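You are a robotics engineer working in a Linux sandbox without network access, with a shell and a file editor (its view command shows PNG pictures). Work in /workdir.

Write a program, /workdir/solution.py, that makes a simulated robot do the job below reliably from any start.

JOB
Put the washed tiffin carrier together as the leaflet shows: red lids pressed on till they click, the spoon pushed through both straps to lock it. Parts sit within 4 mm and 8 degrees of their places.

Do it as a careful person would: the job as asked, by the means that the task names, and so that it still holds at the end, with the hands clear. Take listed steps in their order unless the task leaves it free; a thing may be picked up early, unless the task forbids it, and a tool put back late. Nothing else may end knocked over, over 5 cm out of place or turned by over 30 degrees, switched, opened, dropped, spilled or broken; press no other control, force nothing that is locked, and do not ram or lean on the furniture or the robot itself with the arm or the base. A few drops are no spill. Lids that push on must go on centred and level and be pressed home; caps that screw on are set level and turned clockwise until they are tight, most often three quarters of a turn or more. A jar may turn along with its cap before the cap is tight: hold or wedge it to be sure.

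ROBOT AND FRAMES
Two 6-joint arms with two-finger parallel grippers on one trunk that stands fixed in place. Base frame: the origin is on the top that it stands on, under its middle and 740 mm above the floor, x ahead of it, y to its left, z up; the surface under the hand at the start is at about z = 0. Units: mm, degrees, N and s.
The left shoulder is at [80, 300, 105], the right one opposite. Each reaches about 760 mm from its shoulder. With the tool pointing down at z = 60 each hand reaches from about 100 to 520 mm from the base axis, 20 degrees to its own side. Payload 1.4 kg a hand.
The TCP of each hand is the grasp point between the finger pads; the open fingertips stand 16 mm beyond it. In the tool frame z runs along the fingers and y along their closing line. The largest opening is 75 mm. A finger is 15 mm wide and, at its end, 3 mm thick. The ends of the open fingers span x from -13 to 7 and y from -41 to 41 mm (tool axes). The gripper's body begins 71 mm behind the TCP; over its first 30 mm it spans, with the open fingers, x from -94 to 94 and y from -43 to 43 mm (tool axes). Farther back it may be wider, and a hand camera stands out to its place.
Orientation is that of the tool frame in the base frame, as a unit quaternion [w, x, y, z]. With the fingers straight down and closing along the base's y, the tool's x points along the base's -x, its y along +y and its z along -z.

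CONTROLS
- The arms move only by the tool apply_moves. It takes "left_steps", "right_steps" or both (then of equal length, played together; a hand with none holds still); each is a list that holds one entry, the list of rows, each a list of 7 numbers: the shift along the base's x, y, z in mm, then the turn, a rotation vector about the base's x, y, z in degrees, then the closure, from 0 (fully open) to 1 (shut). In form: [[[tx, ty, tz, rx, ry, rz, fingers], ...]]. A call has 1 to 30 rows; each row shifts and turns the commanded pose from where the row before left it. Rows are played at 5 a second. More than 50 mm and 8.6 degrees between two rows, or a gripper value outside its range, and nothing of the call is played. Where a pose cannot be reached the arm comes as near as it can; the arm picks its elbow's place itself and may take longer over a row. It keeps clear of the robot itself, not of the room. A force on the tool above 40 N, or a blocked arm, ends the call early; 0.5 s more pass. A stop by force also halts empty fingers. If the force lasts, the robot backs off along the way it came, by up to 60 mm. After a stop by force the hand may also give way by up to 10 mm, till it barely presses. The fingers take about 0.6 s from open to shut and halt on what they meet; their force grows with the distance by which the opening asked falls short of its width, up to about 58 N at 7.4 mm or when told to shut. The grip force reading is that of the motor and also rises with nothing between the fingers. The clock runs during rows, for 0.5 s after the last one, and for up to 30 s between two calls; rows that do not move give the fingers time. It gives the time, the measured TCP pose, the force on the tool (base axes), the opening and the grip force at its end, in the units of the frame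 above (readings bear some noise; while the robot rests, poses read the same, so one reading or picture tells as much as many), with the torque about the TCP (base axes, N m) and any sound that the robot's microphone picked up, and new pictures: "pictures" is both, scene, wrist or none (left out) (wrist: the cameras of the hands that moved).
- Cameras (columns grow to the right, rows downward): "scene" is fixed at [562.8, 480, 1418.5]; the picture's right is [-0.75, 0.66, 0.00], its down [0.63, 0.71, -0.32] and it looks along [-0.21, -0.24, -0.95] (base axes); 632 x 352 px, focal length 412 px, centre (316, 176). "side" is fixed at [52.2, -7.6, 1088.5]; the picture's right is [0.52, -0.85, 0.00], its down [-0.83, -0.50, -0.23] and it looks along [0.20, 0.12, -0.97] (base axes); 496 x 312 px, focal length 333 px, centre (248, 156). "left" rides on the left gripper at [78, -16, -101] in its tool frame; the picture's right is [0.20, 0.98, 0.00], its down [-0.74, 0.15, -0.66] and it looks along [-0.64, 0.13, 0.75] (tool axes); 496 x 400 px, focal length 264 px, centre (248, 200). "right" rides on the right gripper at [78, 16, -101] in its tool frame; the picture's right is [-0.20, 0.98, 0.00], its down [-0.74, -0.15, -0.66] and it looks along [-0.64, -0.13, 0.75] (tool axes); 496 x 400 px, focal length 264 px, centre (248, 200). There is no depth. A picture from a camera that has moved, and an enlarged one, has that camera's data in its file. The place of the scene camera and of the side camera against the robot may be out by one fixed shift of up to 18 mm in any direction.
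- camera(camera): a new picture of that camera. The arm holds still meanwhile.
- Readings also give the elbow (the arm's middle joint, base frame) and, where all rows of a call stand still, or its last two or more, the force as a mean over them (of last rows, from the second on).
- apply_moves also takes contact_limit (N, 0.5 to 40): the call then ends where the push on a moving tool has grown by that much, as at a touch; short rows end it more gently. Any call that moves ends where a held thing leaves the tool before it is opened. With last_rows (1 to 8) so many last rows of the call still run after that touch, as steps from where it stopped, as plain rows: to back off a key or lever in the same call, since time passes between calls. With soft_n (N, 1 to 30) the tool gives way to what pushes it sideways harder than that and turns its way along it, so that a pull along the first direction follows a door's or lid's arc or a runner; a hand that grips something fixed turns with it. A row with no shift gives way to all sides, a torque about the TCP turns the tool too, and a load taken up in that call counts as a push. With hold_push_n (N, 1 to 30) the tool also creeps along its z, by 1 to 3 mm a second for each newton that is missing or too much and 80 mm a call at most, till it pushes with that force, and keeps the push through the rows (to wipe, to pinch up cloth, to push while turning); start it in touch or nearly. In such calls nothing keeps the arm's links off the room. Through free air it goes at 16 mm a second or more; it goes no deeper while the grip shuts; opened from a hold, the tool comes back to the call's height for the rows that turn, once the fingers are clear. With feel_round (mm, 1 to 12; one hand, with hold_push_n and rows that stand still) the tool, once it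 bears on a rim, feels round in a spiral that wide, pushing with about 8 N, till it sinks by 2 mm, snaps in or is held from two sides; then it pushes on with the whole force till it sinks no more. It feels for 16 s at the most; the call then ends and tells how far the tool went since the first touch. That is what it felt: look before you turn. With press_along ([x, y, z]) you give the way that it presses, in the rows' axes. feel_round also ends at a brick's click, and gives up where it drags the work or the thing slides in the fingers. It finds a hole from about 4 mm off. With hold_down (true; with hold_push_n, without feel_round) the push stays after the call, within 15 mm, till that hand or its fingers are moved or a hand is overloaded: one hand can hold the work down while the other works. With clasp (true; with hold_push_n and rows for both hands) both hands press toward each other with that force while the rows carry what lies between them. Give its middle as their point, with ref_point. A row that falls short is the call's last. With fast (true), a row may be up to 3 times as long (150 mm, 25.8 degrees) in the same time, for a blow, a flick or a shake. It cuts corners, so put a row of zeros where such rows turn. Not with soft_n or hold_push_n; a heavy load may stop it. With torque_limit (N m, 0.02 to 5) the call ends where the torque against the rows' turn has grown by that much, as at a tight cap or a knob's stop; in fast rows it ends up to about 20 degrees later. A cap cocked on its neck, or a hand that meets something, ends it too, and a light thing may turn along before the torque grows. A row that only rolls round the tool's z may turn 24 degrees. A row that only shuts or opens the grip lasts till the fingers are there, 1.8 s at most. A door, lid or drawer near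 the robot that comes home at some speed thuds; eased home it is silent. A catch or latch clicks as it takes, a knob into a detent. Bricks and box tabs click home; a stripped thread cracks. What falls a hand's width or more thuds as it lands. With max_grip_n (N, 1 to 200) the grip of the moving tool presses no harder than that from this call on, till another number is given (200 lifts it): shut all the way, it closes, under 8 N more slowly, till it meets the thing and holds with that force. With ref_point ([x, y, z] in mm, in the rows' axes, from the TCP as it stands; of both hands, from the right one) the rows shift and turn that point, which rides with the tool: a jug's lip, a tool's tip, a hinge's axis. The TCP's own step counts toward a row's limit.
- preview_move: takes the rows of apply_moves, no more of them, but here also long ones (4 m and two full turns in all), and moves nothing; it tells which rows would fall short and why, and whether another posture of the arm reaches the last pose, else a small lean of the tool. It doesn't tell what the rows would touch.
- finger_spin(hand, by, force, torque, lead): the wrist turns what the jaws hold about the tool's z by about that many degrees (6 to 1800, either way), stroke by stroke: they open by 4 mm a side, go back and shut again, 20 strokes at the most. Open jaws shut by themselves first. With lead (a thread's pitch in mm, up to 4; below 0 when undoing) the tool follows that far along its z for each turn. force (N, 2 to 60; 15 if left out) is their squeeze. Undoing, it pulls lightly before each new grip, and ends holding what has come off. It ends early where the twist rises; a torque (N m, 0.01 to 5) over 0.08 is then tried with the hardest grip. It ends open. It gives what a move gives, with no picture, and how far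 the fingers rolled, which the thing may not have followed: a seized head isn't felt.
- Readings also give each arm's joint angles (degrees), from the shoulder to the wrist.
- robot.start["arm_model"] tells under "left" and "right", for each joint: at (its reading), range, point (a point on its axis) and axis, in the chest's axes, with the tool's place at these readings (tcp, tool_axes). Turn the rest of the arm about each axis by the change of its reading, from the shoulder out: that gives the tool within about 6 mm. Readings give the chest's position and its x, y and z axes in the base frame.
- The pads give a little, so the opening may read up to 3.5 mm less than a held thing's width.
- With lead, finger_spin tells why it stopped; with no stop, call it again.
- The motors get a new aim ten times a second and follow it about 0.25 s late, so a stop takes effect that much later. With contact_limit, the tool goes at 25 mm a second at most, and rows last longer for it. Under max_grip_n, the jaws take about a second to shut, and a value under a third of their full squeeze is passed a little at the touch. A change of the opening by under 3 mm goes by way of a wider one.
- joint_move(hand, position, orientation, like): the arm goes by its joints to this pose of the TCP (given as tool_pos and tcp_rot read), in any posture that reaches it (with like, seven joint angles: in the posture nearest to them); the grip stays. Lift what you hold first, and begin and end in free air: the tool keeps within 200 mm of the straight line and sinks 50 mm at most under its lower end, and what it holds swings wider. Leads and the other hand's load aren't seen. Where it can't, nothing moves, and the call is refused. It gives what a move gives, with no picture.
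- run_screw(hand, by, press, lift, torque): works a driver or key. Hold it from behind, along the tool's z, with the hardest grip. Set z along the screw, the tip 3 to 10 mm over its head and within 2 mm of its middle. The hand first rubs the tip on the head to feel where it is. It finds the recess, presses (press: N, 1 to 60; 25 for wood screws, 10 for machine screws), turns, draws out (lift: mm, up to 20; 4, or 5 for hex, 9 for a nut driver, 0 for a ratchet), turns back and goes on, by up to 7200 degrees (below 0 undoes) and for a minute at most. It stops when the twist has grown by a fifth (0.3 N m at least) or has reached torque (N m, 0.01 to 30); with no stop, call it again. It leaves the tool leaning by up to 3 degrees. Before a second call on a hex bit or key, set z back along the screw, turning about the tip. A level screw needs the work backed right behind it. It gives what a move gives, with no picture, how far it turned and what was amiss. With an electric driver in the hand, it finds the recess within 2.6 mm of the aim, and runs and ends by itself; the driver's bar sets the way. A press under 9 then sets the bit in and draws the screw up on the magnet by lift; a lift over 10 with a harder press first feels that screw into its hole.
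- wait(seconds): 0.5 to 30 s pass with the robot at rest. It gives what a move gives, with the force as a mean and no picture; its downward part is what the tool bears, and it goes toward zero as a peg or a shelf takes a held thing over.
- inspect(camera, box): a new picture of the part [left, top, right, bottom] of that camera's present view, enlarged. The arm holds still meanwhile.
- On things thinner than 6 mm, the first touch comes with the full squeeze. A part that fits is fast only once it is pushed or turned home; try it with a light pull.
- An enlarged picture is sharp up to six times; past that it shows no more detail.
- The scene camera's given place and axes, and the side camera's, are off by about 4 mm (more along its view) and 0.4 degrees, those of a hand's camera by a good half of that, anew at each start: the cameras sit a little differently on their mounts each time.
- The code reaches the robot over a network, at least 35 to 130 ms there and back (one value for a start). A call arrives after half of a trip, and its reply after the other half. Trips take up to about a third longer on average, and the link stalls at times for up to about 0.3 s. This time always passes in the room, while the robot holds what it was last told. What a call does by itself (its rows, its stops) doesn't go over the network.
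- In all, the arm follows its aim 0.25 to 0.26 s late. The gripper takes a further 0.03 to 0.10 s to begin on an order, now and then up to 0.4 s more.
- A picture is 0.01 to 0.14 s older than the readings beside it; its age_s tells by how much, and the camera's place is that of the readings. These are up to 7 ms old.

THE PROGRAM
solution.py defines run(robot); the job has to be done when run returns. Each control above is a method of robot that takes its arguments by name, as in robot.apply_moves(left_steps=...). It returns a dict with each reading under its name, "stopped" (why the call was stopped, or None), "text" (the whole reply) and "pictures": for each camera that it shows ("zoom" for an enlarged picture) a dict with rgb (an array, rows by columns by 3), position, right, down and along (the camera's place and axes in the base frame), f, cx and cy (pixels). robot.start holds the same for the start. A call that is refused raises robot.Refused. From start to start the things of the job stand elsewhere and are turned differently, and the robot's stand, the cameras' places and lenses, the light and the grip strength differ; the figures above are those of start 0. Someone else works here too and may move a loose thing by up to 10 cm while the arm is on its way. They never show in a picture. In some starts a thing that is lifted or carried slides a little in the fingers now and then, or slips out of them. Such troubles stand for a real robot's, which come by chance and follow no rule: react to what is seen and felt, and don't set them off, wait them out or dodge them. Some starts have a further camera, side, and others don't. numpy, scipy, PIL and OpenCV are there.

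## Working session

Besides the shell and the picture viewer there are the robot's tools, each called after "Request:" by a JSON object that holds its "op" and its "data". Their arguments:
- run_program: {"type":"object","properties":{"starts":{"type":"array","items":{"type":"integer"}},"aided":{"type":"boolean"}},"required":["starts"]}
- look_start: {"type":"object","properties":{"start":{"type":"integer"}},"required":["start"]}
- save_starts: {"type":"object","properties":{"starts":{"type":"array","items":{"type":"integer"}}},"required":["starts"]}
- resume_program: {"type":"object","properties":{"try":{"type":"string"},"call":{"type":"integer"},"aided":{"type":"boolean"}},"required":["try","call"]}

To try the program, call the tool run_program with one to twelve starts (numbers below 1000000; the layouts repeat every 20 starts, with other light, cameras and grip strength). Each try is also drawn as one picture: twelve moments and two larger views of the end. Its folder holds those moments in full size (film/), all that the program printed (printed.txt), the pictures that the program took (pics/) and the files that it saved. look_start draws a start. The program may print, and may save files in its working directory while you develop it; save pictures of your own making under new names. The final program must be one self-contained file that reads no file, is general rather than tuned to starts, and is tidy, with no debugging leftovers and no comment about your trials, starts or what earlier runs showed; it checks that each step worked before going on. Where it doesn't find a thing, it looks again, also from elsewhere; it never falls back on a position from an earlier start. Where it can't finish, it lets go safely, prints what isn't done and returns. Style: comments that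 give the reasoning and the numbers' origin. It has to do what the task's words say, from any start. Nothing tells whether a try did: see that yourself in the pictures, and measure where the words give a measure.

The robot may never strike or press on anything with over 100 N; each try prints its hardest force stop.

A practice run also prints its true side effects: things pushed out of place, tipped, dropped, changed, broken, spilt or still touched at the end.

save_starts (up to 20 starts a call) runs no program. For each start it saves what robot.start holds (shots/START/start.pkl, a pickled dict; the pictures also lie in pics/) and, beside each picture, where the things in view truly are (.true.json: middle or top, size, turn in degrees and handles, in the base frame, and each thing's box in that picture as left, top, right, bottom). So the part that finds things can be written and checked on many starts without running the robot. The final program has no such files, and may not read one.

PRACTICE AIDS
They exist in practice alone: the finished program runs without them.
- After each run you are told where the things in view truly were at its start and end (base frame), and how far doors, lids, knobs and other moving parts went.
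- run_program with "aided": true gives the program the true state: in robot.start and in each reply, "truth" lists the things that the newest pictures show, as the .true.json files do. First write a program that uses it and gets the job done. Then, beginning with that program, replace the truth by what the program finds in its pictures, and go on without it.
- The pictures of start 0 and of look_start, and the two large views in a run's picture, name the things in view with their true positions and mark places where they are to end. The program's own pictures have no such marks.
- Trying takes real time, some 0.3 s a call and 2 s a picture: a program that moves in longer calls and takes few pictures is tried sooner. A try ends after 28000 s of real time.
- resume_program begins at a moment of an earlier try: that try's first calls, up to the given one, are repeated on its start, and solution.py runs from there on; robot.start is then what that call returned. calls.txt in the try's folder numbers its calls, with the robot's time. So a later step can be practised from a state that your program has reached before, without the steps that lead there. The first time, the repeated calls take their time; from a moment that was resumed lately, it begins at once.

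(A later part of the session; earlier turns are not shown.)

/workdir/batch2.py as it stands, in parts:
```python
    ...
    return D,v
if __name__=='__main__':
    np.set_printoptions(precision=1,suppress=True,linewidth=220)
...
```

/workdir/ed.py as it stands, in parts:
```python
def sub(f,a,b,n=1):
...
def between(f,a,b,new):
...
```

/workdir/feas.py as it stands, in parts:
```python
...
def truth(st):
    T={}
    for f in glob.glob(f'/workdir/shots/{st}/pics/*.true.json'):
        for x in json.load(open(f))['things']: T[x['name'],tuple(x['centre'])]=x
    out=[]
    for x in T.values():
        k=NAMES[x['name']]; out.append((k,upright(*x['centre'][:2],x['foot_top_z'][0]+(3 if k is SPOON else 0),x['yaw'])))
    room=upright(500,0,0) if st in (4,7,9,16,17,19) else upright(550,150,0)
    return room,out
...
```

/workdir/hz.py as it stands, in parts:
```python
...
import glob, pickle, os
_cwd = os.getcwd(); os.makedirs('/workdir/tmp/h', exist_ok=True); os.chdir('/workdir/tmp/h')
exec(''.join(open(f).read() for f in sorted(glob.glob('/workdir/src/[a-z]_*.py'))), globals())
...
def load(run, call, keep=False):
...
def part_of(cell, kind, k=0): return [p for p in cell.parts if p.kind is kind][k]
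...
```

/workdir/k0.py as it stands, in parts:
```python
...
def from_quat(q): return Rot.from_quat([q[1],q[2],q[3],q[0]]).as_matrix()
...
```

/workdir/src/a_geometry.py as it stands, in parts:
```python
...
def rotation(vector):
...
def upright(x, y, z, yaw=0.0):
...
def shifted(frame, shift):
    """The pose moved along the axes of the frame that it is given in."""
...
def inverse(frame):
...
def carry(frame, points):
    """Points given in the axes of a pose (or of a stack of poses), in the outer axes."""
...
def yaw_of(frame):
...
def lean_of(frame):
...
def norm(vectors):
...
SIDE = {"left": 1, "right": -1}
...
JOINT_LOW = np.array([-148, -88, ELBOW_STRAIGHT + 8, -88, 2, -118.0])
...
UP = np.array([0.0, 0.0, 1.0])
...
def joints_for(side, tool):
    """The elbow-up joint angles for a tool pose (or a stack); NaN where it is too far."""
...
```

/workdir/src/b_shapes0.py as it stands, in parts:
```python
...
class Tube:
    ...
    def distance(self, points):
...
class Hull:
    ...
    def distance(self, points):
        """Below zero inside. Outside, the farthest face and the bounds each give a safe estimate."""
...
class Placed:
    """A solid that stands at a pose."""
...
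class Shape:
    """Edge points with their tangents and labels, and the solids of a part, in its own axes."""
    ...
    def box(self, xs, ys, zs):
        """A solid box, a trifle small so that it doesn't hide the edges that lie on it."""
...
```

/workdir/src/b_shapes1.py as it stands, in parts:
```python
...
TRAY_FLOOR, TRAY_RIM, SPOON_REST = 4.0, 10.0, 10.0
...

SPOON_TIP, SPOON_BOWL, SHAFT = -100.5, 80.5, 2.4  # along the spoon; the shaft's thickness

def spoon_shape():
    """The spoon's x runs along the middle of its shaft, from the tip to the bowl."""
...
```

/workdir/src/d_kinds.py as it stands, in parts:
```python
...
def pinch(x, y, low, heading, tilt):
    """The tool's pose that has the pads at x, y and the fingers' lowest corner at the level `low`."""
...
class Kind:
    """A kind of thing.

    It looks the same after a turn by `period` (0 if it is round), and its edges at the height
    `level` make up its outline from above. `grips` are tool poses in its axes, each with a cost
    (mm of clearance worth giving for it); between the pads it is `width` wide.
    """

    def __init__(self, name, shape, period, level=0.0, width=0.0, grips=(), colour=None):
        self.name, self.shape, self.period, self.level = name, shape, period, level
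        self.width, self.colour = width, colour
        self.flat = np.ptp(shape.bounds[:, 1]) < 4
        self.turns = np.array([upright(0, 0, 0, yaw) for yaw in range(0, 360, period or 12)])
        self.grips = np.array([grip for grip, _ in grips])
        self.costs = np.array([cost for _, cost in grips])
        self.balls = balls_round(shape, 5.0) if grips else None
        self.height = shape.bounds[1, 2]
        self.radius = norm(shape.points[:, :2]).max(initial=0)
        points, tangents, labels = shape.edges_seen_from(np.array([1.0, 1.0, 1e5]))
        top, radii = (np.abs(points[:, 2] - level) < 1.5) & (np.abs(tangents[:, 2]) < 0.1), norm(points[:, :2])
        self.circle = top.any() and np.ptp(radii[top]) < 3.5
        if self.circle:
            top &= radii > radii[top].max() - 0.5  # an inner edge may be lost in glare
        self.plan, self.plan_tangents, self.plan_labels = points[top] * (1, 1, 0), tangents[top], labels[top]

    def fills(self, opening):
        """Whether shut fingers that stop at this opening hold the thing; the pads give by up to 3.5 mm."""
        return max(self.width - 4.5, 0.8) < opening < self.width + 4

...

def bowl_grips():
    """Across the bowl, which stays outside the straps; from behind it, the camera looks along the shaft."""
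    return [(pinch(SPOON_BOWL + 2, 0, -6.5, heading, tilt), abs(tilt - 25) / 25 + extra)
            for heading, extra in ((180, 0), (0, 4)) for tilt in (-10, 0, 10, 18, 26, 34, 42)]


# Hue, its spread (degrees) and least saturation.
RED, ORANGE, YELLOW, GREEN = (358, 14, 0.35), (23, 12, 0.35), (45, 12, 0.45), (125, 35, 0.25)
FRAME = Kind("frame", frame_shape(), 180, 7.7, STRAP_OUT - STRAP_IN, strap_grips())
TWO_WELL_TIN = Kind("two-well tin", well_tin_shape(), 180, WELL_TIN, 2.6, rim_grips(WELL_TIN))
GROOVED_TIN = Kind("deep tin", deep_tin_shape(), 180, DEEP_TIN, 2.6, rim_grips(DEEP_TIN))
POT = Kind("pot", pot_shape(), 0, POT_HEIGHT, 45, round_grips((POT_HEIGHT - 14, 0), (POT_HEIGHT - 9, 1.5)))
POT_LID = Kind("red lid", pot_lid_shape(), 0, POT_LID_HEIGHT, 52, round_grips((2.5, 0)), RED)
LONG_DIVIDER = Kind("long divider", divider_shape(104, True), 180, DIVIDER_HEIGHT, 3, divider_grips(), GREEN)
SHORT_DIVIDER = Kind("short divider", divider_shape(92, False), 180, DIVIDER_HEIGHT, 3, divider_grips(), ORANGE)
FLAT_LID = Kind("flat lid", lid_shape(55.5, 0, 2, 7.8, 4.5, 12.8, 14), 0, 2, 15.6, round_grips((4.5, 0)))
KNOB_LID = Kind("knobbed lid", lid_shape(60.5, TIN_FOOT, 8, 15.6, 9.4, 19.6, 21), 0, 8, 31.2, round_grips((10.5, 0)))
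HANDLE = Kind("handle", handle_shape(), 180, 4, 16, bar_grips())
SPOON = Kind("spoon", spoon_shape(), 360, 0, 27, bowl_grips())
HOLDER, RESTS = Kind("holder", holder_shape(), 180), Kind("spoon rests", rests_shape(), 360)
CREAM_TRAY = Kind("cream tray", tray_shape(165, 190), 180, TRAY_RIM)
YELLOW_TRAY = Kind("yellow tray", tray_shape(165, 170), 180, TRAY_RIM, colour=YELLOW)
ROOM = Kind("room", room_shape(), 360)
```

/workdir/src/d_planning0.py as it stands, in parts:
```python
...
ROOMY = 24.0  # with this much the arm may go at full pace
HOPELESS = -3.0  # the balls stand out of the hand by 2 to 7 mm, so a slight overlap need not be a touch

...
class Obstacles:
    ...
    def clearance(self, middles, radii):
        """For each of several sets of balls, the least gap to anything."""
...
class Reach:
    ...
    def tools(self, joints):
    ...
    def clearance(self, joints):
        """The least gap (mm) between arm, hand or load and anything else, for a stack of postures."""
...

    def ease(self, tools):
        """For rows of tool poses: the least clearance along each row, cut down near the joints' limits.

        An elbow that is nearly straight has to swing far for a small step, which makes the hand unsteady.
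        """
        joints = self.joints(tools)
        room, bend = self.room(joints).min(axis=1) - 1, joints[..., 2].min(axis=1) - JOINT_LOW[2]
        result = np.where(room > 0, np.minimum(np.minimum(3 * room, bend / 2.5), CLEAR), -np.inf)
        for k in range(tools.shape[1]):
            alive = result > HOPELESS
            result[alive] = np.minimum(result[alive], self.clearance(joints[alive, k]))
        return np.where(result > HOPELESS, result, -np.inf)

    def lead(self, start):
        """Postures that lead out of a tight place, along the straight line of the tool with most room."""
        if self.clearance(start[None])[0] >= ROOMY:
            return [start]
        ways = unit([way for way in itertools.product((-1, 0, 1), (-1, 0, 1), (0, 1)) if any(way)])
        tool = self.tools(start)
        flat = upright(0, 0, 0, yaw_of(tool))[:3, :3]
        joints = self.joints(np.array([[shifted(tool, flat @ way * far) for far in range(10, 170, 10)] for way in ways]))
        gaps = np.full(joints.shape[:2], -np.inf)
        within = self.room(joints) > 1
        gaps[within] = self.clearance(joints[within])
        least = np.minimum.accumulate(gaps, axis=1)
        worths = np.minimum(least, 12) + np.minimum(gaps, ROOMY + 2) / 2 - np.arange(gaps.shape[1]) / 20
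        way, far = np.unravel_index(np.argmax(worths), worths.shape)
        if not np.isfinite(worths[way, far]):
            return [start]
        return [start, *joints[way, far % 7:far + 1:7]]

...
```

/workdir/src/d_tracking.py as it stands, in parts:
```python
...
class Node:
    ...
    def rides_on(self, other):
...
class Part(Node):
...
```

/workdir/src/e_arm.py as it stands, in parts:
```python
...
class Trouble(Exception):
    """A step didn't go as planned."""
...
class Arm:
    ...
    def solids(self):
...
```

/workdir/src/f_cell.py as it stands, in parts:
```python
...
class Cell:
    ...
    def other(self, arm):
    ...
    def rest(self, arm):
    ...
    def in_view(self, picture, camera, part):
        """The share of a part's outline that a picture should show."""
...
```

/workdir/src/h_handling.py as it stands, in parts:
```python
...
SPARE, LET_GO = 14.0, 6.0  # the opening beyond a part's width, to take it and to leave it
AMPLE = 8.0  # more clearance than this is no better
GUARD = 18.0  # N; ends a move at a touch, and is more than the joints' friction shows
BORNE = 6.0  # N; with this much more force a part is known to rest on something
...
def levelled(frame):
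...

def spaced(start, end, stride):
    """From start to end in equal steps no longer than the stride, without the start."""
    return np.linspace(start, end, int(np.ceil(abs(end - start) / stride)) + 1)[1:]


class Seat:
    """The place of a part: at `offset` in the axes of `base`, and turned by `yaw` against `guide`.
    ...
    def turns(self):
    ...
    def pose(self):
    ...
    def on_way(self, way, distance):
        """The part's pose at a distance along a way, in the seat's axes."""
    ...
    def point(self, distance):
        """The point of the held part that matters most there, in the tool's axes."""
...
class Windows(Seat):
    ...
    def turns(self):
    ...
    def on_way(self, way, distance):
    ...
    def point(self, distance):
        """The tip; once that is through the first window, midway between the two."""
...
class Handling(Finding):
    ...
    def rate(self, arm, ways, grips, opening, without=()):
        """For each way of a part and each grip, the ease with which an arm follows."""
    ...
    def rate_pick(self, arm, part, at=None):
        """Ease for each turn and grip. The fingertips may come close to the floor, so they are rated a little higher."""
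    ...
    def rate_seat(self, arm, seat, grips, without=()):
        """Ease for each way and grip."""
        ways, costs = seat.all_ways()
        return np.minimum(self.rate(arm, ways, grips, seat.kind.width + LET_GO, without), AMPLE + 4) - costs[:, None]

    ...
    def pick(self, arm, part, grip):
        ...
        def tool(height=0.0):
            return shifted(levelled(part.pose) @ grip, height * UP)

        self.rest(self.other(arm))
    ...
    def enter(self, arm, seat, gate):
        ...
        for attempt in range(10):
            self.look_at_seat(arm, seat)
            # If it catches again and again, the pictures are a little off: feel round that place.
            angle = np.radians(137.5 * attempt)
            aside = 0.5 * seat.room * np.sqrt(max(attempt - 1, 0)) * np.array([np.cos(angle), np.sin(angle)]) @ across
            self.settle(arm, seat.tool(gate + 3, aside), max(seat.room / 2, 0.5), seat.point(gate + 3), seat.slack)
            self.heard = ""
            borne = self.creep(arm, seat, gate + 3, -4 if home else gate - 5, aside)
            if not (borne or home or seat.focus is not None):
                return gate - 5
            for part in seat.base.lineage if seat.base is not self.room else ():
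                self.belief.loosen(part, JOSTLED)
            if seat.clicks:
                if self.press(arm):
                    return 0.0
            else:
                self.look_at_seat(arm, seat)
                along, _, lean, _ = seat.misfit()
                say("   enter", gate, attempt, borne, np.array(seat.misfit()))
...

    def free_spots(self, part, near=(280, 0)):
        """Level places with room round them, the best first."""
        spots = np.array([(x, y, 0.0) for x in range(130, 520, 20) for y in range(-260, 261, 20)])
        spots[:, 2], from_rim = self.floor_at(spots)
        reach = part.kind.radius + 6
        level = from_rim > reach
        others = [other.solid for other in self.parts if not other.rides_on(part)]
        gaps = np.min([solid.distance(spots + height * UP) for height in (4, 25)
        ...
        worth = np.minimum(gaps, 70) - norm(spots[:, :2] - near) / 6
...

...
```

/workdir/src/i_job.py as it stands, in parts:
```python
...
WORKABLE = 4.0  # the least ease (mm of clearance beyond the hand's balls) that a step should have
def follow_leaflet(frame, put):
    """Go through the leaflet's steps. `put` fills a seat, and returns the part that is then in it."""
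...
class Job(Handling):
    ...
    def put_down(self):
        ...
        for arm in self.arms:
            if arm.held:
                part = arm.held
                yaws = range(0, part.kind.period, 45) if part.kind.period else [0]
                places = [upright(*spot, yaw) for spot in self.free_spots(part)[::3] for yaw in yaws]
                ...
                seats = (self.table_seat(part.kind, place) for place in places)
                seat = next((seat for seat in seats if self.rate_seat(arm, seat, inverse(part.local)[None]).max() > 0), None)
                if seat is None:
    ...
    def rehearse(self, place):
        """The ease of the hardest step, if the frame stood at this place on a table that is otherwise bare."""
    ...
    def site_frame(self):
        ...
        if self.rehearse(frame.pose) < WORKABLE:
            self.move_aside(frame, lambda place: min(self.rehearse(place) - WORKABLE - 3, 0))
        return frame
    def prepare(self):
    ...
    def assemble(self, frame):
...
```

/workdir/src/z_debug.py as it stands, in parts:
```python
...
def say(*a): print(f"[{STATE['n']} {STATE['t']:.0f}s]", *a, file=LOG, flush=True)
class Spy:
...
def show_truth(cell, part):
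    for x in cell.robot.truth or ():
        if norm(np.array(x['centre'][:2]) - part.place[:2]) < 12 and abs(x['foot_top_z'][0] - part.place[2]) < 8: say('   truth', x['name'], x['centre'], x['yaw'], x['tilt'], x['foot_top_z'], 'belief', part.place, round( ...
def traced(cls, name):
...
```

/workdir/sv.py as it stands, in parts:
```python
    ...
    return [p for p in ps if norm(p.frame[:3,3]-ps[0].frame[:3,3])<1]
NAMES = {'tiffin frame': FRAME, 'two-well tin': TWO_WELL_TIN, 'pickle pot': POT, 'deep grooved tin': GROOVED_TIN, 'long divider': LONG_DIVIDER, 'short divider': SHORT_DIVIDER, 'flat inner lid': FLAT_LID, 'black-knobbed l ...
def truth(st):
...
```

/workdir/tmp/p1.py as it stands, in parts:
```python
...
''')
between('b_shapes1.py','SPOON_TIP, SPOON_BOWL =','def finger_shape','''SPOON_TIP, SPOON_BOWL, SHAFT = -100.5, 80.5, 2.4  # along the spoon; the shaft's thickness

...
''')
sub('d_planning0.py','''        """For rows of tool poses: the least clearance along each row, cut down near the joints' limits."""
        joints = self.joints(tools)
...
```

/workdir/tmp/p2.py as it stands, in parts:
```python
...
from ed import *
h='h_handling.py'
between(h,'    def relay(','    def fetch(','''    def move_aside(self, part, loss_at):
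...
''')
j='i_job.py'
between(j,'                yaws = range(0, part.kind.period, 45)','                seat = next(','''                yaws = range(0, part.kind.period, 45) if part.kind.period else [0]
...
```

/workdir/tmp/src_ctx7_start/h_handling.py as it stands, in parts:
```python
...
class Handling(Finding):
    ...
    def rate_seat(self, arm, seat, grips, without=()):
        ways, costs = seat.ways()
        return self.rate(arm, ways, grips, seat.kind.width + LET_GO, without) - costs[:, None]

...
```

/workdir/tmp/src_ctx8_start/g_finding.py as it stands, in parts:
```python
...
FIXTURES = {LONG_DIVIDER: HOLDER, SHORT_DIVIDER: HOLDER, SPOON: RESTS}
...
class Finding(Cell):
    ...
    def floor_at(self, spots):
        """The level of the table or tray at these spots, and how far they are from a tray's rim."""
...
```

```bash
cd /workdir && sed -i 's/- level) < 1.5)/- level) < 1.3)/' src/d_kinds.py && cat > mock.py <<'EOF'
# kinematic mock with perfect vision: python3 mock.py layouts... (V=1 verbose)
from hz import *
import hz, sys, json, time, re
os.chdir('/workdir/tmp/h')
NAMES = {'tiffin frame': FRAME, 'two-well tin': TWO_WELL_TIN, 'pickle pot': POT, 'deep grooved tin': GROOVED_TIN, 'long divider': LONG_DIVIDER, 'short divider': SHORT_DIVIDER, 'flat inner lid': FLAT_LID, 'black-knobbed lid': KNOB_LID, 'carrying handle': HANDLE, 'locking spoon': SPOON, 'pickle pot lid': POT_LID}
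def truth(st):
    out = {}
    for f in glob.glob(f'/workdir/shots/{st}/pics/*.true.json'):
        for x in json.load(open(f))['things']: out[(x['name'], tuple(x['centre']))] = x
    return [(NAMES[x['name']], x['centre'], x['yaw'], x['foot_top_z'][0]) for x in out.values()]
class Mock:
    class Refused(Exception): pass
    truth = None
    def __init__(s, n):
        s.start = pickle.load(open(f'/workdir/shots/{n}/start.pkl', 'rb')); s.t = 0; s.pics = 0; s.seat = None; s.T = {}; s.w = {}; s.F = {}
        for a in SIDE:
            w, x, y, z = s.start[f'{a}_tcp_rot']; s.T[a] = pose(s.start[f'{a}_tool_pos'], Rotation.from_quat([x, y, z, w]).as_matrix()); s.w[a] = 75.
    def reply(s):
        r = dict(stopped=None, time_s=s.t)
        for arm in s.cell.arms:
            a = arm.name; T = s.T[a]; F = np.zeros(3)
            if arm.held and s.seat and s.seat.part is arm.held:
                home = s.seat.pose @ s.seat.on_way(s.seat.way, 0); off = (inverse(home) @ T @ arm.held.local)[:3, 3]; d = off @ s.seat.axis
                if d < 0 and norm(off) < 15 and s.seat.kind is not SPOON:
                    T = shifted(T, -d * UP); F = -4 * d * UP
                    if s.seat.clicks: r['heard'] = 'snap'
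            x, y, z, w = Rotation.from_matrix(T[:3, :3]).as_quat(); q = joints_for(arm.side, T)
            if not np.isfinite(q).all(): raise RuntimeError('unreachable')
            r.update({f'{a}_tool_pos': T[:3, 3], f'{a}_tcp_rot': [w, x, y, z], f'{a}_joint angles': np.insert(q, 2, 0), f'{a}_grip_width': s.w[a], f'{a}_contact_force': F})
        return r
    def apply_moves(s, **k):
        for arm in s.cell.arms:
            a = arm.name
            for row in k.get(f'{a}_steps', [[]])[0]:
                if norm(np.array(row[:3])) > 50 or norm(np.array(row[3:6])) > 8.6: raise s.Refused('row too long')
                s.T[a] = pose(s.T[a][:3, 3] + row[:3], rotation(row[3:6]) @ s.T[a][:3, :3]); s.w[a] = 75 * (1 - row[6]); s.t += .2
                if row[6] == 1: s.w[a] = max(s.target.kind.width - 1, 1.5) if not arm.held else max(arm.held.kind.width - 1, 1.5)
        s.t += .6; return s.reply()
    def wait(s, seconds): s.t += seconds + .1; return s.reply()
def build(n):
    m = Mock(n); cell = m.cell = Job(Spy(m)); things = truth(n); B = n in (4, 7, 9, 16, 17, 19); sh = np.array((-50, -150, 0)) * B
    lids = [(POT_LID, np.append(np.array(re.findall(r'-?[\d.]+', l.split('[')[2])[:2], float), 0), 0, None) for f in glob.glob(f'/workdir/runs/0*_start{n}/log.txt') + glob.glob(f'/workdir/runs/0*_start{n+20}/log.txt') for l in open(f) if 'found red lid' in l]
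    for l in lids:
        if sum(t[0] is POT_LID for t in things) < 4 and all(norm(np.array(t[1][:2]) - l[1][:2]) > 40 for t in things): things.append(l)
    add = lambda kind, parent, T: cell.belief.add(Part(kind, parent, T), *np.zeros(6))
    cell.trays = [add(YELLOW_TRAY, None, upright(*(370, 410, 0) + sh)), add(CREAM_TRAY, None, upright(*(370, -130 - 20 * (n == 8), 0) + sh))]
    cell.room = Part(ROOM, cell.trays[0], inverse(cell.trays[0].pose) @ upright(*(550, 150, 0) + sh))
    for kind, c, yaw, z in things:
        cell.parts.append(add(kind, None, upright(*c[:2], cell.floor_at(np.array((*c[:2], 0.)))[0] + 10 * (kind is SPOON), yaw)))
        if kind in FIXTURES: cell.parts.append(add(FIXTURES[kind], cell.parts[-1], np.eye(4)))
    while sum(p.kind is POT_LID for p in cell.parts) < 4: cell.parts.append(add(POT_LID, None, upright(*cell.free_spots(Part(POT_LID, None, np.eye(4)), (300, -200))[0])))
    cell.everything = cell.trays + cell.parts; cell.belief.covariance *= 1e-3
    def snap(name, box=None):
        m.pics += 1; lens = cell.lenses[name]
        if box is None: return lens
        p = copy.copy(lens); k = lens.width / (box[2] - box[0]); p.f = lens.f * k; p.centre = (lens.centre - box[:2]) * k; return p
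    def see(picture, camera, part, *a, **k): return cell.in_view(picture, camera, part) > 0.15
    def pick(arm, part, grip): m.target = part; return Job.pick(cell, arm, part, grip)
    def place(arm, seat):
        m.seat = seat
        try: return Job.place(cell, arm, seat)
        finally: m.seat = None
    def refind(part): print('   REFIND', part.kind.name); cell.parts = cell.parts
    cell.snap, cell.see, cell.pick, cell.place, cell.refind, cell.survey = snap, see, pick, place, refind, lambda kinds: [cell.rest(a) for a in cell.arms]
    return cell, m
if __name__ == '__main__':
    V = int(os.environ.get('V', 0)); hz.save_state = lambda c: None
    def quiet(*a):
        t = ' '.join(str(round(x, 1) if isinstance(x, float) else x) for x in a)
        if t.startswith(('TROUBLE', 'move')) or V and not t.startswith(('    glide', '   truth', '   width')): print('  ', t[:170])
    hz.say = quiet
    for n in map(int, sys.argv[1:]):
        t = time.process_time(); STATE['n'] = 0; cell, m = build(n)
        try: cell.assemble(cell.prepare()); r = 'DONE'
        except (Trouble, Missing) as e: r = f'FAILED {e}'
        print(n, r, 'calls', STATE['n'], 'pics', m.pics, 'robot s', round(m.t), 'cpu', round(time.process_time() - t), flush=True)
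EOF
(timeout 500 python3 mock.py 1 3 4 5 > tmp/m1.txt 2>&1 &  timeout 500 python3 mock.py 12 7 8 10 > tmp/m2.txt 2>&1; wait); cat tmp/m1.txt tmp/m2.txt | cut -c1-200
```

```text
   move long divider right 8.0 [190. 120.   0.] 0.0 0
   move short divider right 7.2 [ 370. -140.    4.] 90.0 3
   move pot right 7.4 [190. 100.   0.] 0.0 0
   move red lid right 6.7 [350. -40.   4.] 0.0 0
1 DONE calls 848 pics 210 robot s 1074 cpu 35
   move frame left 8.0 [210. 140.   0.] 30.0 1
   move long divider right 8.0 [330. -80.   4.] 0.0 0
   move pot right 7.8 [350.   0.   4.] 0.0 0
   move red lid right 6.8 [350.   0.   4.] 0.0 0
   TROUBLE no hand can take the spoon
   TROUBLE no hand can take the spoon
   TROUBLE no hand can take the spoon
   TROUBLE no hand can take the spoon
   TROUBLE no hand can take the spoon
   TROUBLE no hand can take the spoon
   TROUBLE no hand can take the spoon
   TROUBLE no hand can take the spoon
3 FAILED no hand can take the spoon calls 818 pics 170 robot s 1072 cpu 33
   TROUBLE no hand can take the spoon
   TROUBLE no hand can take the spoon
   TROUBLE no hand can take the spoon
   TROUBLE no hand can take the spoon
   TROUBLE no hand can take the spoon
   TROUBLE no hand can take the spoon
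   TROUBLE no hand can take the spoon
   TROUBLE no hand can take the spoon
4 FAILED no hand can take the spoon calls 656 pics 149 robot s 860 cpu 37
   move frame right 7.0 [290. 140.   0.] 90.0 3
   move pot right 7.8 [350. -20.   4.] 0.0 0
   move long divider right 8.0 [390. -20.   4.] 0.0 0
   move short divider right 8.0 [370. -60.   4.] 0.0 0
   move pot right 7.8 [350. -20.   4.] 0.0 0
   move pot right 7.1 [350. -20.   4.] 0.0 0
5 DONE calls 925 pics 225 robot s 1179 cpu 37
   move long divider right 8.0 [190. 120.   0.] 0.0 0
   move short divider right 8.0 [190. 120.   0.] 0.0 0
   move pot right 7.8 [350. -20.   4.] 0.0 0
   move red lid right 6.4 [350. -20.   4.] 0.0 0
   move red lid right 6.8 [350. -20.   4.] 0.0 0
   move handle right 7.9 [390. -40.   4.] 0.0 0
   TROUBLE no hand can take the spoon
   TROUBLE no hand can take the spoon
   TROUBLE no hand can take the spoon
   TROUBLE no hand can take the spoon
   TROUBLE no hand can take the spoon
   TROUBLE no hand can take the spoon
   TROUBLE no hand can take the spoon
   TROUBLE no hand can take the spoon
12 FAILED no hand can take the spoon calls 846 pics 191 robot s 1110 cpu 33
   move pot right 6.8 [190. 140.   4.] 0.0 0
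   TROUBLE no hand can take the spoon
   TROUBLE no hand can take the spoon
   TROUBLE no hand can take the spoon
   TROUBLE no hand can take the spoon
   TROUBLE no hand can take the spoon
   TROUBLE no hand can take the spoon
   TROUBLE no hand can take the spoon
   TROUBLE no hand can take the spoon
7 FAILED no hand can take the spoon calls 689 pics 156 robot s 925 cpu 37
   TROUBLE the red lid sits badly in the hand
   TROUBLE the red lid sits badly in the hand
   TROUBLE the red lid sits badly in the hand
   TROUBLE the red lid sits badly in the hand
   TROUBLE the red lid sits badly in the hand
   TROUBLE the red lid sits badly in the hand
   TROUBLE the red lid sits badly in the hand
   TROUBLE the red lid sits badly in the hand
8 FAILED the red lid sits badly in the hand calls 261 pics 64 robot s 339 cpu 10
   move long divider right 8.0 [170. 120.   0.] 0.0 0
   move short divider right 8.0 [150. 100.   0.] 0.0 0
   move pot right 7.8 [350. -20.   4.] 0.0 0
   move red lid right 5.9 [350. -40.   4.] 0.0 1
   move red lid right 0.1 [350. -20.   4.] 0.0 60
10 DONE calls 888 pics 217 robot s 1148 cpu 43
```

```bash
cd /workdir && cat > tmp/t3.py <<'EOF'
from mock import *
import hz
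hz.say=lambda *a:None
def final(cell, place):
    sp=part_of(cell,SPOON); keep=cell.parts; out=[]
    cell.parts=[Part(FRAME,None,place)]+[p for p in keep if p.kind in (SPOON,RESTS,HOLDER)]
    def put(seat):
        if seat.kind is SPOON: out.append(seat); return
        cell.parts.append(Part(seat.kind,seat.base,inverse(seat.base.pose)@seat.pose@seat.on_way(seat.way,0))); return cell.parts[-1]
    follow_leaflet(cell.parts[0],put)
    R={a.name:(cell.rate_pick(a,sp).max(axis=0),cell.rate_seat(a,out[0],SPOON.grips).max(axis=0)) for a in cell.arms}
    cell.parts=keep; return R,out[0]
f=lambda v:' '.join(f'{x:3.0f}'.replace('-inf','  x') for x in v)
if __name__=='__main__':
  for n in map(int,sys.argv[1:]):
    cell,m=build(n); R,_=final(cell,part_of(cell,FRAME).pose); print(n,part_of(cell,SPOON).place,yaw_of(part_of(cell,SPOON).pose))
    for a,(p,s) in R.items(): print('  ',a[0],'pick',f(p),'| seat',f(s))
EOF
python3 tmp/t3.py 0 8 4 7 9 3 12; python3 - <<'EOF'
import json,glob
for n in range(20):
    T={}
    for f in glob.glob(f'/workdir/shots/{n}/pics/*.true.json'):
        for x in json.load(open(f))['things']: T[x['name']]=x
    print(n,[(T[k]['centre'][:2],T[k]['yaw']) for k in ('locking spoon','tiffin frame','long divider') if k in T])
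EOF
V=1 python3 mock.py 8 2>&1 | grep -B6 -m1 TROUBLE
```

```text
0 [235. -90.  14.] -89.99999999999999
   l pick   x   x   x   x   x   x   x   x   x   x   3   4   4   4 | seat   x   x   x   x   x   x   x   x   x   x   x   x   x   x
   r pick   2   2   3   3   4   4   4   2   2   x   x   x   x   x | seat   x   x   x   x   9  11  11   x   x   x   x   x   x   x
8 [ 235. -110.   14.] -89.99999999999999
   l pick   x   x   x   x   x   x   x   x   x   x   x   4   4   4 | seat   x   x   0   x   x   x   x   0   x   x   x   x   x   x
   r pick   2   2   3   3   4   4   4   2   2   x   x   x   x   x | seat   x   x   x   9  10  11  11   x   x   x   x   x   x   x
4 [ 185. -240.   14.] -89.99999999999999
   l pick   x   x   x   x   x   x   x   x   x   x   x   x   x   x | seat   x   x   6   9   8   x   x   x   x   x   x   x   x   x
   r pick   x   x   x  -2   x   x   x   1  -3   x   x  -2  -1   x | seat   x   x   6   9   8   x   x   x   x   x   x   x   x   x
7 [ 185. -240.   14.] -89.99999999999999
   l pick   x   x   x   x   x   x   x   x   x   x   x   x   x   x | seat   x   x   6   9   4   x   x   x   x   x   x   x   x   x
   r pick   x   x   x  -2   x   x   x   1  -3   x   x  -2  -1   x | seat   x   x   6   9   4   x   x   x   x   x   x   x   x   x
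9 [ 185. -240.   14.] -89.99999999999999
   l pick   x   x   x   x   x   x   x   x   x   x   x   x   x   x | seat   x   x   6   9   8   x   x   x   x   x   x   x   x   x
   r pick   x   x   x  -2   x   x   x   1  -3   x   x  -2  -1   x | seat   x   x   6   9   8   x   x   x   x   x   x   x   x   x
3 [235. -90.  14.] -89.99999999999999
   l pick   x   x   x   x   x   x   x   x   x   x   3   4   4   4 | seat   x   x   x   x   x   x   x   x   x   x   3   4   x   x
   r pick   2   2   3   3   4   4   4   2   2   x   x   x   x   x | seat   x   x   x   x   x   x   x   x   x   x   x   x   x   x
12 [235. -90.  14.] -89.99999999999999
   l pick   x   x   x   x   x   x   x   x   x   x   3   4   4   4 | seat   x   x   5   6   2   x   x   x   x   x   x   x   x   x
   r pick   2   2   3   3   4   4   4   2   2   x   x   x   x   x | seat   x   x   x   x   x   x   x   x   x   x   x   x   x   x
0 [([235.0, -90.0], -90.0), ([350.0, 150.0], -90.0), ([495.0, -180.0], -90.0)]
1 [([235.0, -90.0], -90.0), ([350.0, 150.0], -90.0), ([495.0, -180.0], -90.0)]
2 [([235.0, -90.0], -90.0), ([350.0, 150.0], -90.0), ([495.0, -180.0], -90.0)]
3 [([235.0, -90.0], -90.0), ([229.0, 152.0], 3.0), ([495.0, -180.0], -90.0)]
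4 [([185.0, -240.0], -90.0), ([300.0, 0.0], -90.0), ([445.0, -330.0], -90.0)]
5 [([235.0, -90.0], -90.0), ([304.0, 150.0], -5.0), ([495.0, -180.0], -90.0)]
6 [([235.0, -90.0], -90.0), ([350.0, 150.0], -90.0), ([495.0, -180.0], -90.0)]
7 [([185.0, -240.0], -90.0), ([282.0, 1.0], -89.0), ([445.0, -330.0], -90.0)]
8 [([235.0, -110.0], -90.0), ([315.0, 132.0], -91.0), ([495.0, -200.0], -90.0)]
9 [([185.0, -240.0], -90.0), ([300.0, 0.0], -90.0), ([445.0, -330.0], -90.0)]
10 [([235.0, -90.0], -90.0), ([350.0, 150.0], -90.0), ([495.0, -180.0], -90.0)]
11 [([235.0, -90.0], -90.0), ([350.0, 150.0], -90.0), ([495.0, -180.0], -90.0)]
12 [([235.0, -90.0], -90.0), ([392.0, 146.0], -180.0), ([495.0, -180.0], -90.0)]
13 [([235.0, -90.0], -90.0), ([350.0, 150.0], -90.0), ([495.0, -180.0], -90.0)]
14 [([235.0, -90.0], -90.0), ([337.0, 147.0], -93.0), ([495.0, -180.0], -90.0)]
15 [([235.0, -90.0], -90.0), ([350.0, 150.0], -90.0), ([495.0, -180.0], -90.0)]
16 [([185.0, -240.0], -90.0), ([300.0, 0.0], -90.0), ([445.0, -330.0], -90.0)]
17 [([185.0, -240.0], -90.0), ([300.0, 0.0], -90.0), ([445.0, -330.0], -90.0)]
18 [([235.0, -90.0], -90.0), ([350.0, 150.0], -90.0), ([495.0, -180.0], -90.0)]
19 [([185.0, -240.0], -90.0), ([300.0, 0.0], -90.0), ([445.0, -330.0], -90.0)]
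      enter 3 0 True [0.   0.32 0.03 0.  ]
      after True [0. 0. 0. 0.]
   PUT red lid cpu 8 MB 124
   fetch red lid right worth 0.3 wanted right 0.3 [193.  98.   0.] tilt 20.0 [ 2.06  2.29 19.93]
   PICK right red lid
   PLACE right red lid
   TROUBLE the red lid sits badly in the hand
```

```bash
cd /workdir && cat > tmp/p3.py <<'EOF'
import sys; sys.path.insert(0,'/workdir')
from ed import *
between('d_planning0.py','    def ease(','    def lead(','''    def ease(self, tools):
        """For rows of tool poses: the least clearance along each row, less a toll near the joints' limits.

        An elbow that is nearly straight has to swing far for a small step, which makes the hand unsteady.
        """
        joints = self.joints(tools)
        room, bend = self.room(joints).min(axis=1), joints[..., 2].min(axis=1) - JOINT_LOW[2]
        gaps = np.where(room > 1, 1.5 * AMPLE, -np.inf)
        for k in range(tools.shape[1]):
            alive = gaps > HOPELESS
            gaps[alive] = np.minimum(gaps[alive], self.clearance(joints[alive, k]))
        return np.where(gaps > HOPELESS, gaps - np.maximum(1.5 * (5 - room), (22 - bend) / 3).clip(0), -np.inf)

''')
sub('d_planning0.py','HOPELESS = -3.0','AMPLE = 8.0  # close to the parts, more clearance than this is no better\nHOPELESS = -3.0')
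h='h_handling.py'
sub(h,'AMPLE = 8.0  # more clearance than this is no better\n','')
sub(h,'return np.minimum(self.rate(arm, ways, grips, seat.kind.width + LET_GO, without), AMPLE + 4) - costs[:, None]','return self.rate(arm, ways, grips, seat.kind.width + LET_GO, without) - costs[:, None]')
sub(h,'def spaced(','''def shortfall(eases, enough):
    """By how much each ease is less than enough, or than the best one where none is enough."""
    return np.maximum(np.clip(eases.max(), -20, enough) - eases, 0)


def spaced(''')
sub(h,'''            return shifted(levelled(part.pose) @ grip, height * UP)
''','''            return pose(carry(part.pose, grip[:3, 3]) + height * UP, (levelled(part.pose) @ grip)[:3, :3])
''')
sub(h,'''            if not (borne or home or seat.focus is not None):
                return gate - 5
            for part in seat.base.lineage if seat.base is not self.room else ():''','''            if seat.base is self.room or not (borne or home or seat.focus is not None):
                return gate - 5
            for part in seat.base.lineage:''')
between(h,'    def free_spots(',None,'''    def stands(self, part):
        """Poses at which a part may be left for a while, with room round them and near both arms; the best first."""
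        kind = part.kind
        others = Shape(*self.stand, Placed(self.room.shape.solids[0], self.room.pose),
                       *[other.solid for other in self.parts if not other.rides_on(part)])
        spots = np.array([(x, y, 0.0) for x in range(130, 520, 20) for y in range(-260, 261, 20)])
        if kind is SPOON:
            # The fingers have to reach below its bowl, so its neck is laid across a tray's rim.
            places = np.array([levelled(tray.pose) @ upright(*point[:2], TRAY_RIM + SHAFT / 2, yaw_of(pose(turn=(0, 0, 90 * tangent[0]))) + yaw)
                               for tray in self.trays for point, tangent in zip(tray.shape.points[3::5], tray.shape.tangents[3::5])
                               for yaw in (-40, 0, 40, 140, 180, 220)]) @ pose((-SPOON_NECK, 0, 0))
            outlines = carry(places, kind.plan[::8])
            gaps = np.array([others.distance(outline).min() for outline in outlines])
            gaps[self.floor_at(outlines[:, norm(kind.plan[::8] - (SPOON_NECK, 0, 0)) > 30])[1].min(axis=1) < 8] = 0
        else:
            spots[:, 2], from_rim = self.floor_at(spots)
            gaps = np.minimum(others.distance(spots + 4 * UP), others.distance(spots + 25 * UP)) - kind.radius - 6
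            gaps[from_rim < kind.radius + 6] = 0
            yaws = range(0, kind.period, 30) if kind.period else [0]
            places, gaps = np.array([upright(*spot, yaw) for spot in spots for yaw in yaws]), np.repeat(gaps, len(yaws))
        worths = np.minimum(gaps, 70) - norm(places[:, :2, 3] - (280, 0)) / 6
        return places[[k for k in np.argsort(-worths, kind="stable") if gaps[k] > 12]]

    def table_seat(self, kind, place):
        in_room = inverse(self.room.pose) @ place
        return Seat(kind, self.room, in_room[:3, 3], (3,), 4.0, yaw=yaw_of(in_room))

    def rate_picks(self, part, at=None):
        """Ease for each arm, turn and grip."""
        return np.array([self.rate_pick(arm, part, at) for arm in self.arms])

    def move_aside(self, part, lack_at):
        """Stand a part elsewhere on the table; `lack_at` tells how much a place leaves to be wished."""
        kind, picks, best = part.kind, self.rate_picks(part), (np.inf,)
        lacks = shortfall(picks.max(axis=1) - kind.costs, AMPLE / 2)
        for count, place in enumerate(self.stands(part) if np.isfinite(lacks.min()) else ()):
            lack = lack_at(place)
            if lack < best[0]:
                totals = lack + lacks + np.maximum(AMPLE / 2 - self.rate_picks(part, place).max(axis=1), 0)
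                if totals.min() < best[0]:
                    best = (totals.min(), *np.unravel_index(np.argmin(totals + kind.costs / 10), totals.shape), place)
            if best[0] < 0.5 + count / 12:  # the longer the search, the less it asks
                break
        if len(best) == 1:
            raise Trouble(f"no hand can take the {kind.name}")
        _, hand, grip, place = best
        say("move", kind.name, self.arms[hand].name, best[0], place[:3, 3], yaw_of(place), count)
        self.pick(self.arms[hand], part, kind.turns[np.argmax(picks[hand, :, grip])] @ kind.grips[grip])
        self.place(self.arms[hand], self.table_seat(kind, place))

    def fetch(self, seat, parts):
        """Take one of these parts with a hand and a grip that can also bring it to the seat.

        Where no hand can do both well, the part is first stood where one can.
        """
        def lack_at(place):
            return (lacks + np.maximum(AMPLE / 2 - self.rate_picks(part, place).max(axis=1), 0)).min()

        kind = seat.kind
        for moves in range(3):
            eases = np.array([self.rate_seat(arm, seat, kind.grips, parts if len(parts) == 1 else ()).max(axis=0) - kind.costs
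                              for arm in self.arms])
            if not np.isfinite(eases.max()):
                raise Trouble(f"no hand can bring the {kind.name} to its place")
            lacks, choices = shortfall(eases, AMPLE / 2 if seat.room > 1 else AMPLE), []
            for part in parts:
                picks = self.rate_picks(part)
                totals = lacks + shortfall(picks.max(axis=1), AMPLE / 2)
                worths = (2 * eases + picks.max(axis=1)) / 20 - totals
                hand, grip = np.unravel_index(np.argmax(worths), worths.shape)
                choices.append((worths[hand, grip], picks.max(), totals[hand, grip], part, self.arms[hand],
                                kind.turns[np.argmax(picks[hand, :, grip])] @ kind.grips[grip]))
            *_, lack, part, arm, grip = max(choices, key=lambda choice: choice[:2])
            say("fetch", kind.name, arm.name, "lack", lack, "seat", eases.max(axis=1), part.place, "tilt", 180 - lean_of(grip), grip[:3, 3])
            if lack < 2 or (moves and np.isfinite(lack)):
                self.pick(arm, part, grip)
                return arm
            self.move_aside(part, lack_at)
        raise Trouble(f"no good hold on the {kind.name}")
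''')
sub(h,'yaw_of(pose(turn=(0, 0, 90 * tangent[0]))) + yaw)','90 * tangent[0] + yaw)')
j='i_job.py'
between(j,'                yaws = range(0, part.kind.period, 45)','                seat = next(','''                seats = (self.table_seat(part.kind, place) for place in self.stands(part))
''')
sub(j,'lambda place: min(self.rehearse(place) - WORKABLE - 3, 0))','lambda place: max(AMPLE - self.rehearse(place), 0))')
k='d_kinds.py'
between(k,'def bowl_grips','# Hue, its','''def spoon_grips():
    """Across the bowl, which stays outside the straps; from behind it, the camera looks along the shaft.

    Grips across the shaft serve to move it, the shallow ones where it lies flat on the table.
    """
    bowl = [(pinch(SPOON_BOWL + 2, 0, -6.5, heading, tilt), abs(tilt - 25) / 25 + extra)
            for heading, extra in ((180, 0), (0, 4)) for tilt in (-10, 0, 10, 18, 26, 34, 42)]
    return bowl + [(pinch(x, 0, low, heading, tilt), abs(x - 5) / 60 + abs(tilt) / 40 + extra) for x in (-45, -20, 5)
                   for heading in (0, 180) for low, tilt, extra in ((-5.5, 0, 0), (-5.5, 15, 0), (-6.5, 30, 0), (-2, 0, 1.5))]


''')
sub(k,'Kind("spoon", spoon_shape(), 360, 0, 27, bowl_grips())','Kind("spoon", spoon_shape(), 360, 0, 27, spoon_grips(), thinnest=9)')
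sub(k,'grips=(), colour=None):','grips=(), colour=None, thinnest=None):')
sub(k,'self.width, self.colour = width, colour','self.width, self.thinnest, self.colour = width, thinnest or width, colour')
sub(k,'max(self.width - 4.5, 0.8)','max(self.thinnest - 4.5, 0.8)')
sub(k,'between the pads it is `width` wide.','between the pads it is `width` wide, or `thinnest`.')
sub('b_shapes1.py',"SPOON_TIP, SPOON_BOWL, SHAFT = -100.5, 80.5, 2.4  # along the spoon; the shaft's thickness","SPOON_TIP, SPOON_NECK, SPOON_BOWL = -100.5, 50.0, 80.5  # along the spoon; its weight lies short of the neck\nSHAFT = 2.4  # its thickness")
EOF
python3 tmp/p3.py; sed -i 's/\*cell.free_spots(Part(POT_LID, None, np.eye(4)), (300, -200))\[0\]/*next(p for p in cell.stands(Part(POT_LID, None, np.eye(4))) if p[1, 3] < -100)[:3, 3]/' mock.py
(timeout 570 python3 mock.py 1 3 4 5 0 2 6 9 > tmp/m1.txt 2>&1 &  timeout 570 python3 mock.py 12 7 8 10 11 13 14 15 > tmp/m2.txt 2>&1; wait); cat tmp/m1.txt tmp/m2.txt | uniq -c | cut -c6-200
```

```text
 1    move long divider right 0.0 [170. 120.   0.] 0.0 0
 1    move short divider right 0.0 [150. 100.   0.] 0.0 0
 1    move pot right 0.0 [190. 100.   0.] 0.0 0
 1    move red lid left 0.0 [350. -40.   4.] 0.0 0
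 1    move red lid right 0.0 [350. -40.   4.] 0.0 0
 1 1 DONE calls 867 pics 210 robot s 1120 cpu 34
 1    move frame left 0.0 [210. 140.   0.] 60.0 2
 8    TROUBLE no hand can take the two-well tin
 1 3 FAILED no hand can take the two-well tin calls 60 pics 15 robot s 90 cpu 7
 1    move spoon right 0.0 [ 212.14 -131.3    11.2 ] 130.0 0
 1 4 DONE calls 753 pics 188 robot s 999 cpu 37
 1    move frame left 0.6 [290. 140.   0.] 60.0 2
 1    move pot left 0.0 [350. -20.   4.] 0.0 0
 1    move long divider right 0.0 [370. -40.   4.] 0.0 0
 1    move short divider right 0.0 [370. -60.   4.] 0.0 0
 2    move pot right 0.0 [350. -20.   4.] 0.0 0
 1 5 DONE calls 909 pics 220 robot s 1139 cpu 39
 1    move long divider right 0.0 [170. 120.   0.] 0.0 0
 1    move short divider right 0.0 [150. 100.   0.] 0.0 0
 2    move pot right 0.0 [190. 100.   0.] 0.0 0
 1    move red lid left 0.0 [350. -40.   4.] 0.0 0
 1    move red lid right 0.0 [350. -40.   4.] 0.0 0
 1 0 DONE calls 895 pics 216 robot s 1163 cpu 35
 1    move long divider right 0.0 [330. -80.   4.] 0.0 0
 1    move short divider right 0.0 [330. -80.   4.] 0.0 0
 1    move pot right 0.0 [350. -20.   4.] 0.0 0
 1    move red lid right 0.0 [350. -40.   4.] 0.0 0
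 1 2 DONE calls 833 pics 204 robot s 1072 cpu 34
 1    move long divider right 0.0 [ 330. -100.    4.] 0.0 0
 1    move short divider right 0.0 [ 350. -140.    4.] 90.0 3
 1    move red lid left 0.0 [350. -40.   4.] 0.0 0
 1    move red lid right 0.0 [350. -40.   4.] 0.0 0
 1    move handle right 0.0 [370. -60.   4.] 0.0 0
 1 6 DONE calls 860 pics 210 robot s 1080 cpu 34
 1    move spoon right 0.0 [ 212.14 -131.3    11.2 ] 130.0 0
 1 9 DONE calls 758 pics 188 robot s 1010 cpu 36
 1    move long divider right 0.0 [190. 120.   0.] 0.0 0
 1    move short divider right 0.0 [190. 120.   0.] 0.0 0
 2    move red lid right 0.0 [350. -20.   4.] 0.0 0
 1    move handle right 0.0 [390. -40.   4.] 0.0 0
 1    move spoon right 0.0 [292.14  21.7   11.2 ] 130.0 1
 1 12 DONE calls 911 pics 216 robot s 1189 cpu 35
 1    move spoon right 0.0 [ 212.14 -131.3    11.2 ] 130.0 2
 1 7 DONE calls 749 pics 190 robot s 980 cpu 37
 1    move long divider right 0.0 [ 130. -100.    0.] 0.0 0
 1    move short divider right 0.0 [ 130. -100.    0.] 0.0 0
 2    move pot right 0.0 [350. -40.   4.] 0.0 0
 1    move red lid left 0.0 [350. -40.   4.] 0.0 0
 1    move handle right 0.0 [390. -60.   4.] 0.0 0
 1 8 DONE calls 900 pics 220 robot s 1140 cpu 35
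 1    move long divider right 0.0 [170. 120.   0.] 0.0 0
 1    move short divider right 0.0 [150. 100.   0.] 0.0 0
 2    move red lid right 0.0 [350. -40.   4.] 0.0 0
 1 10 DONE calls 835 pics 204 robot s 1076 cpu 33
 1    move long divider right 0.0 [190. 160.   0.] 0.0 0
 1    move short divider right 0.0 [190. 160.   0.] 0.0 0
 1    move pot right 0.0 [430.   0.   4.] 0.0 0
 1 11 DONE calls 805 pics 198 robot s 1046 cpu 35
 1    move long divider right 0.0 [170. 120.   0.] 0.0 0
 1    move short divider right 0.0 [150. 100.   0.] 0.0 0
 2    move pot right 0.0 [350. -20.   4.] 0.0 0
 2    move red lid right 0.0 [350. -40.   4.] 0.0 0
 1 13 DONE calls 896 pics 216 robot s 1156 cpu 34
 1    move long divider right 0.0 [170. 120.   0.] 0.0 0
 1    move short divider right 0.0 [170. 120.   0.] 0.0 0
 2    move pot right 0.0 [350. -40.   4.] 0.0 0
 2    move red lid right 0.0 [350. -40.   4.] 0.0 0
 1    move handle left 0.0 [370. -60.   4.] 0.0 0
 1 14 DONE calls 929 pics 222 robot s 1217 cpu 36
 1    move long divider right 0.0 [330. -80.   4.] 0.0 0
 1    move short divider right 0.0 [330. -80.   4.] 0.0 0
 1    move pot left 0.0 [350. -20.   4.] 0.0 0
 2    move red lid right 0.0 [350. -40.   4.] 0.0 0
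 1 15 DONE calls 866 pics 210 robot s 1105 cpu 34
```

```bash
cd /workdir && (V=1 python3 mock.py 3 2>&1 | grep "rehearse\|fetch\|move" | head -8) & (V=1 python3 mock.py 14 2>&1 | grep "rehearse\|fetch\|watch") ; wait
```

```text
   rehearse [229. 152.   0.] 3 [ 8.24  9.64 11.24  2.85]
   rehearse [210. 140.   0.] 0 [ 8.24  9.64 10.04  5.57]
   rehearse [210. 140.   0.] 30 [ 7.26  9.64 11.24  7.72]
   rehearse [210. 140.   0.] 60 [ 8.24  9.64 11.56  9.81]
   move frame left 0.0 [210. 140.   0.] 60.0 2
   fetch two-well tin left lack 3.4 seat [ 0.62 11.2 ] [290. 490.   4.] tilt 36.0 [ 19.04 -55.78  48.06]
   fetch two-well tin left lack 3.4 seat [ 0.62 11.2 ] [290. 490.   4.] tilt 36.0 [ 19.04 -55.78  48.06]
   fetch two-well tin left lack 3.4 seat [ 0.62 11.2 ] [290. 490.   4.] tilt 36.0 [ 19.04 -55.78  48.06]
   rehearse [337. 147.   0.] -93 [ 8.24  9.64 10.92 10.31]
   fetch two-well tin left lack 0.0 seat [11.2 10.4] [290. 490.   4.] tilt 36.0 [  7.03 -58.52  48.06]
   fetch pot left lack 0.0 seat [ 2.59 -4.68] [475. 155.   0.] tilt 0.0 [ 0. -0. 32.]
   fetch pot left lack 0.0 seat [3.31 2.14] [ 258. -271.    4.] tilt 38.0 [-5.42  1.15 32.92]
   fetch red lid left lack 0.0 seat [ 0.25 -2.94] [102. 125.   0.] tilt 20.0 [ 3.01 -0.64 19.93]
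   fetch red lid left lack 0.0 seat [-0.17 -1.34] [ 360. -144.    4.] tilt 38.0 [ 4.48 -3.26 19.42]
   fetch deep tin left lack 0.0 seat [11.2 10.4] [450. 330.   4.] tilt 36.0 [  7.03 -58.52  57.06]
   fetch long divider left lack inf seat [0.24 -inf] [ 495. -180.    4.] tilt 0.0 [-30.   0.  34.]
   fetch long divider left lack 0.0 seat [0.24 -inf] [170. 120.   0.] tilt 16.0 [20.48 -0.   35.31]
   watch 21 0.6
   fetch short divider right lack 8.0 seat [ 9.64 -0.04] [ 445. -180.    4.] tilt 42.0 [24.02 -0.   34.57]
   fetch short divider left lack 0.0 seat [ 9.64 -0.04] [170. 120.   0.] tilt 20.0 [25.08 -0.   35.43]
   watch 16 0.5
   fetch flat lid left lack 0.0 seat [4.19 3.82] [468. -25.   4.] tilt 30.0 [-1.39 -4.28 21.86]
   fetch two-well tin left lack 0.0 seat [12.  10.4] [290. 330.   4.] tilt 44.0 [-47.71 -34.76  47.37]
   fetch pot left lack 6.3 seat [0.56 -inf] [ 337. -274.    4.] tilt 46.0 [ 0.68 -6.44 37.15]
   fetch pot left lack 0.0 seat [0.56 -inf] [350. -40.   4.] tilt 20.0 [-3.08  0.   38.43]
   fetch pot right lack 12.5 seat [ 3.32 -9.21] [ 575. -196.    0.] tilt 38.0 [ 1.71 -5.27 32.92]
   fetch pot left lack 0.0 seat [ 3.32 -9.21] [350. -40.   4.] tilt 38.0 [-5.54  0.   32.92]
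   fetch red lid right lack 5.4 seat [ 1.07 -4.3 ] [ 475. -264.    4.] tilt 46.0 [-6.33  1.35 18.65]
   fetch red lid left lack 0.0 seat [ 1.07 -4.3 ] [350. -40.   4.] tilt 20.0 [-2.81  1.25 19.93]
   fetch red lid left lack inf seat [3.25 -inf] [ 206. -374.    0.] tilt 20.0 [ 3.08  0.   19.25]
   fetch red lid left lack 0.0 seat [3.25 -inf] [350. -40.   4.] tilt 38.0 [-4.48 -3.26 19.42]
   fetch knobbed lid left lack 0.0 seat [11.8  10.76] [450. 490.   4.] tilt 20.0 [-2.49 -1.81 27.93]
   fetch handle left lack inf seat [ -inf 10.92] [144. -80.   0.] tilt 0.0 [24. -0. 53.]
   fetch handle right lack 0.0 seat [ -inf 10.92] [370. -60.   4.] tilt 52.0 [ 7.09 -0.   52.37]
   fetch spoon right lack 0.2 seat [-4.17 10.31] [235. -90.  14.] tilt 42.0 [88.52 -0.   10.07]
   watch 10 1.2
```

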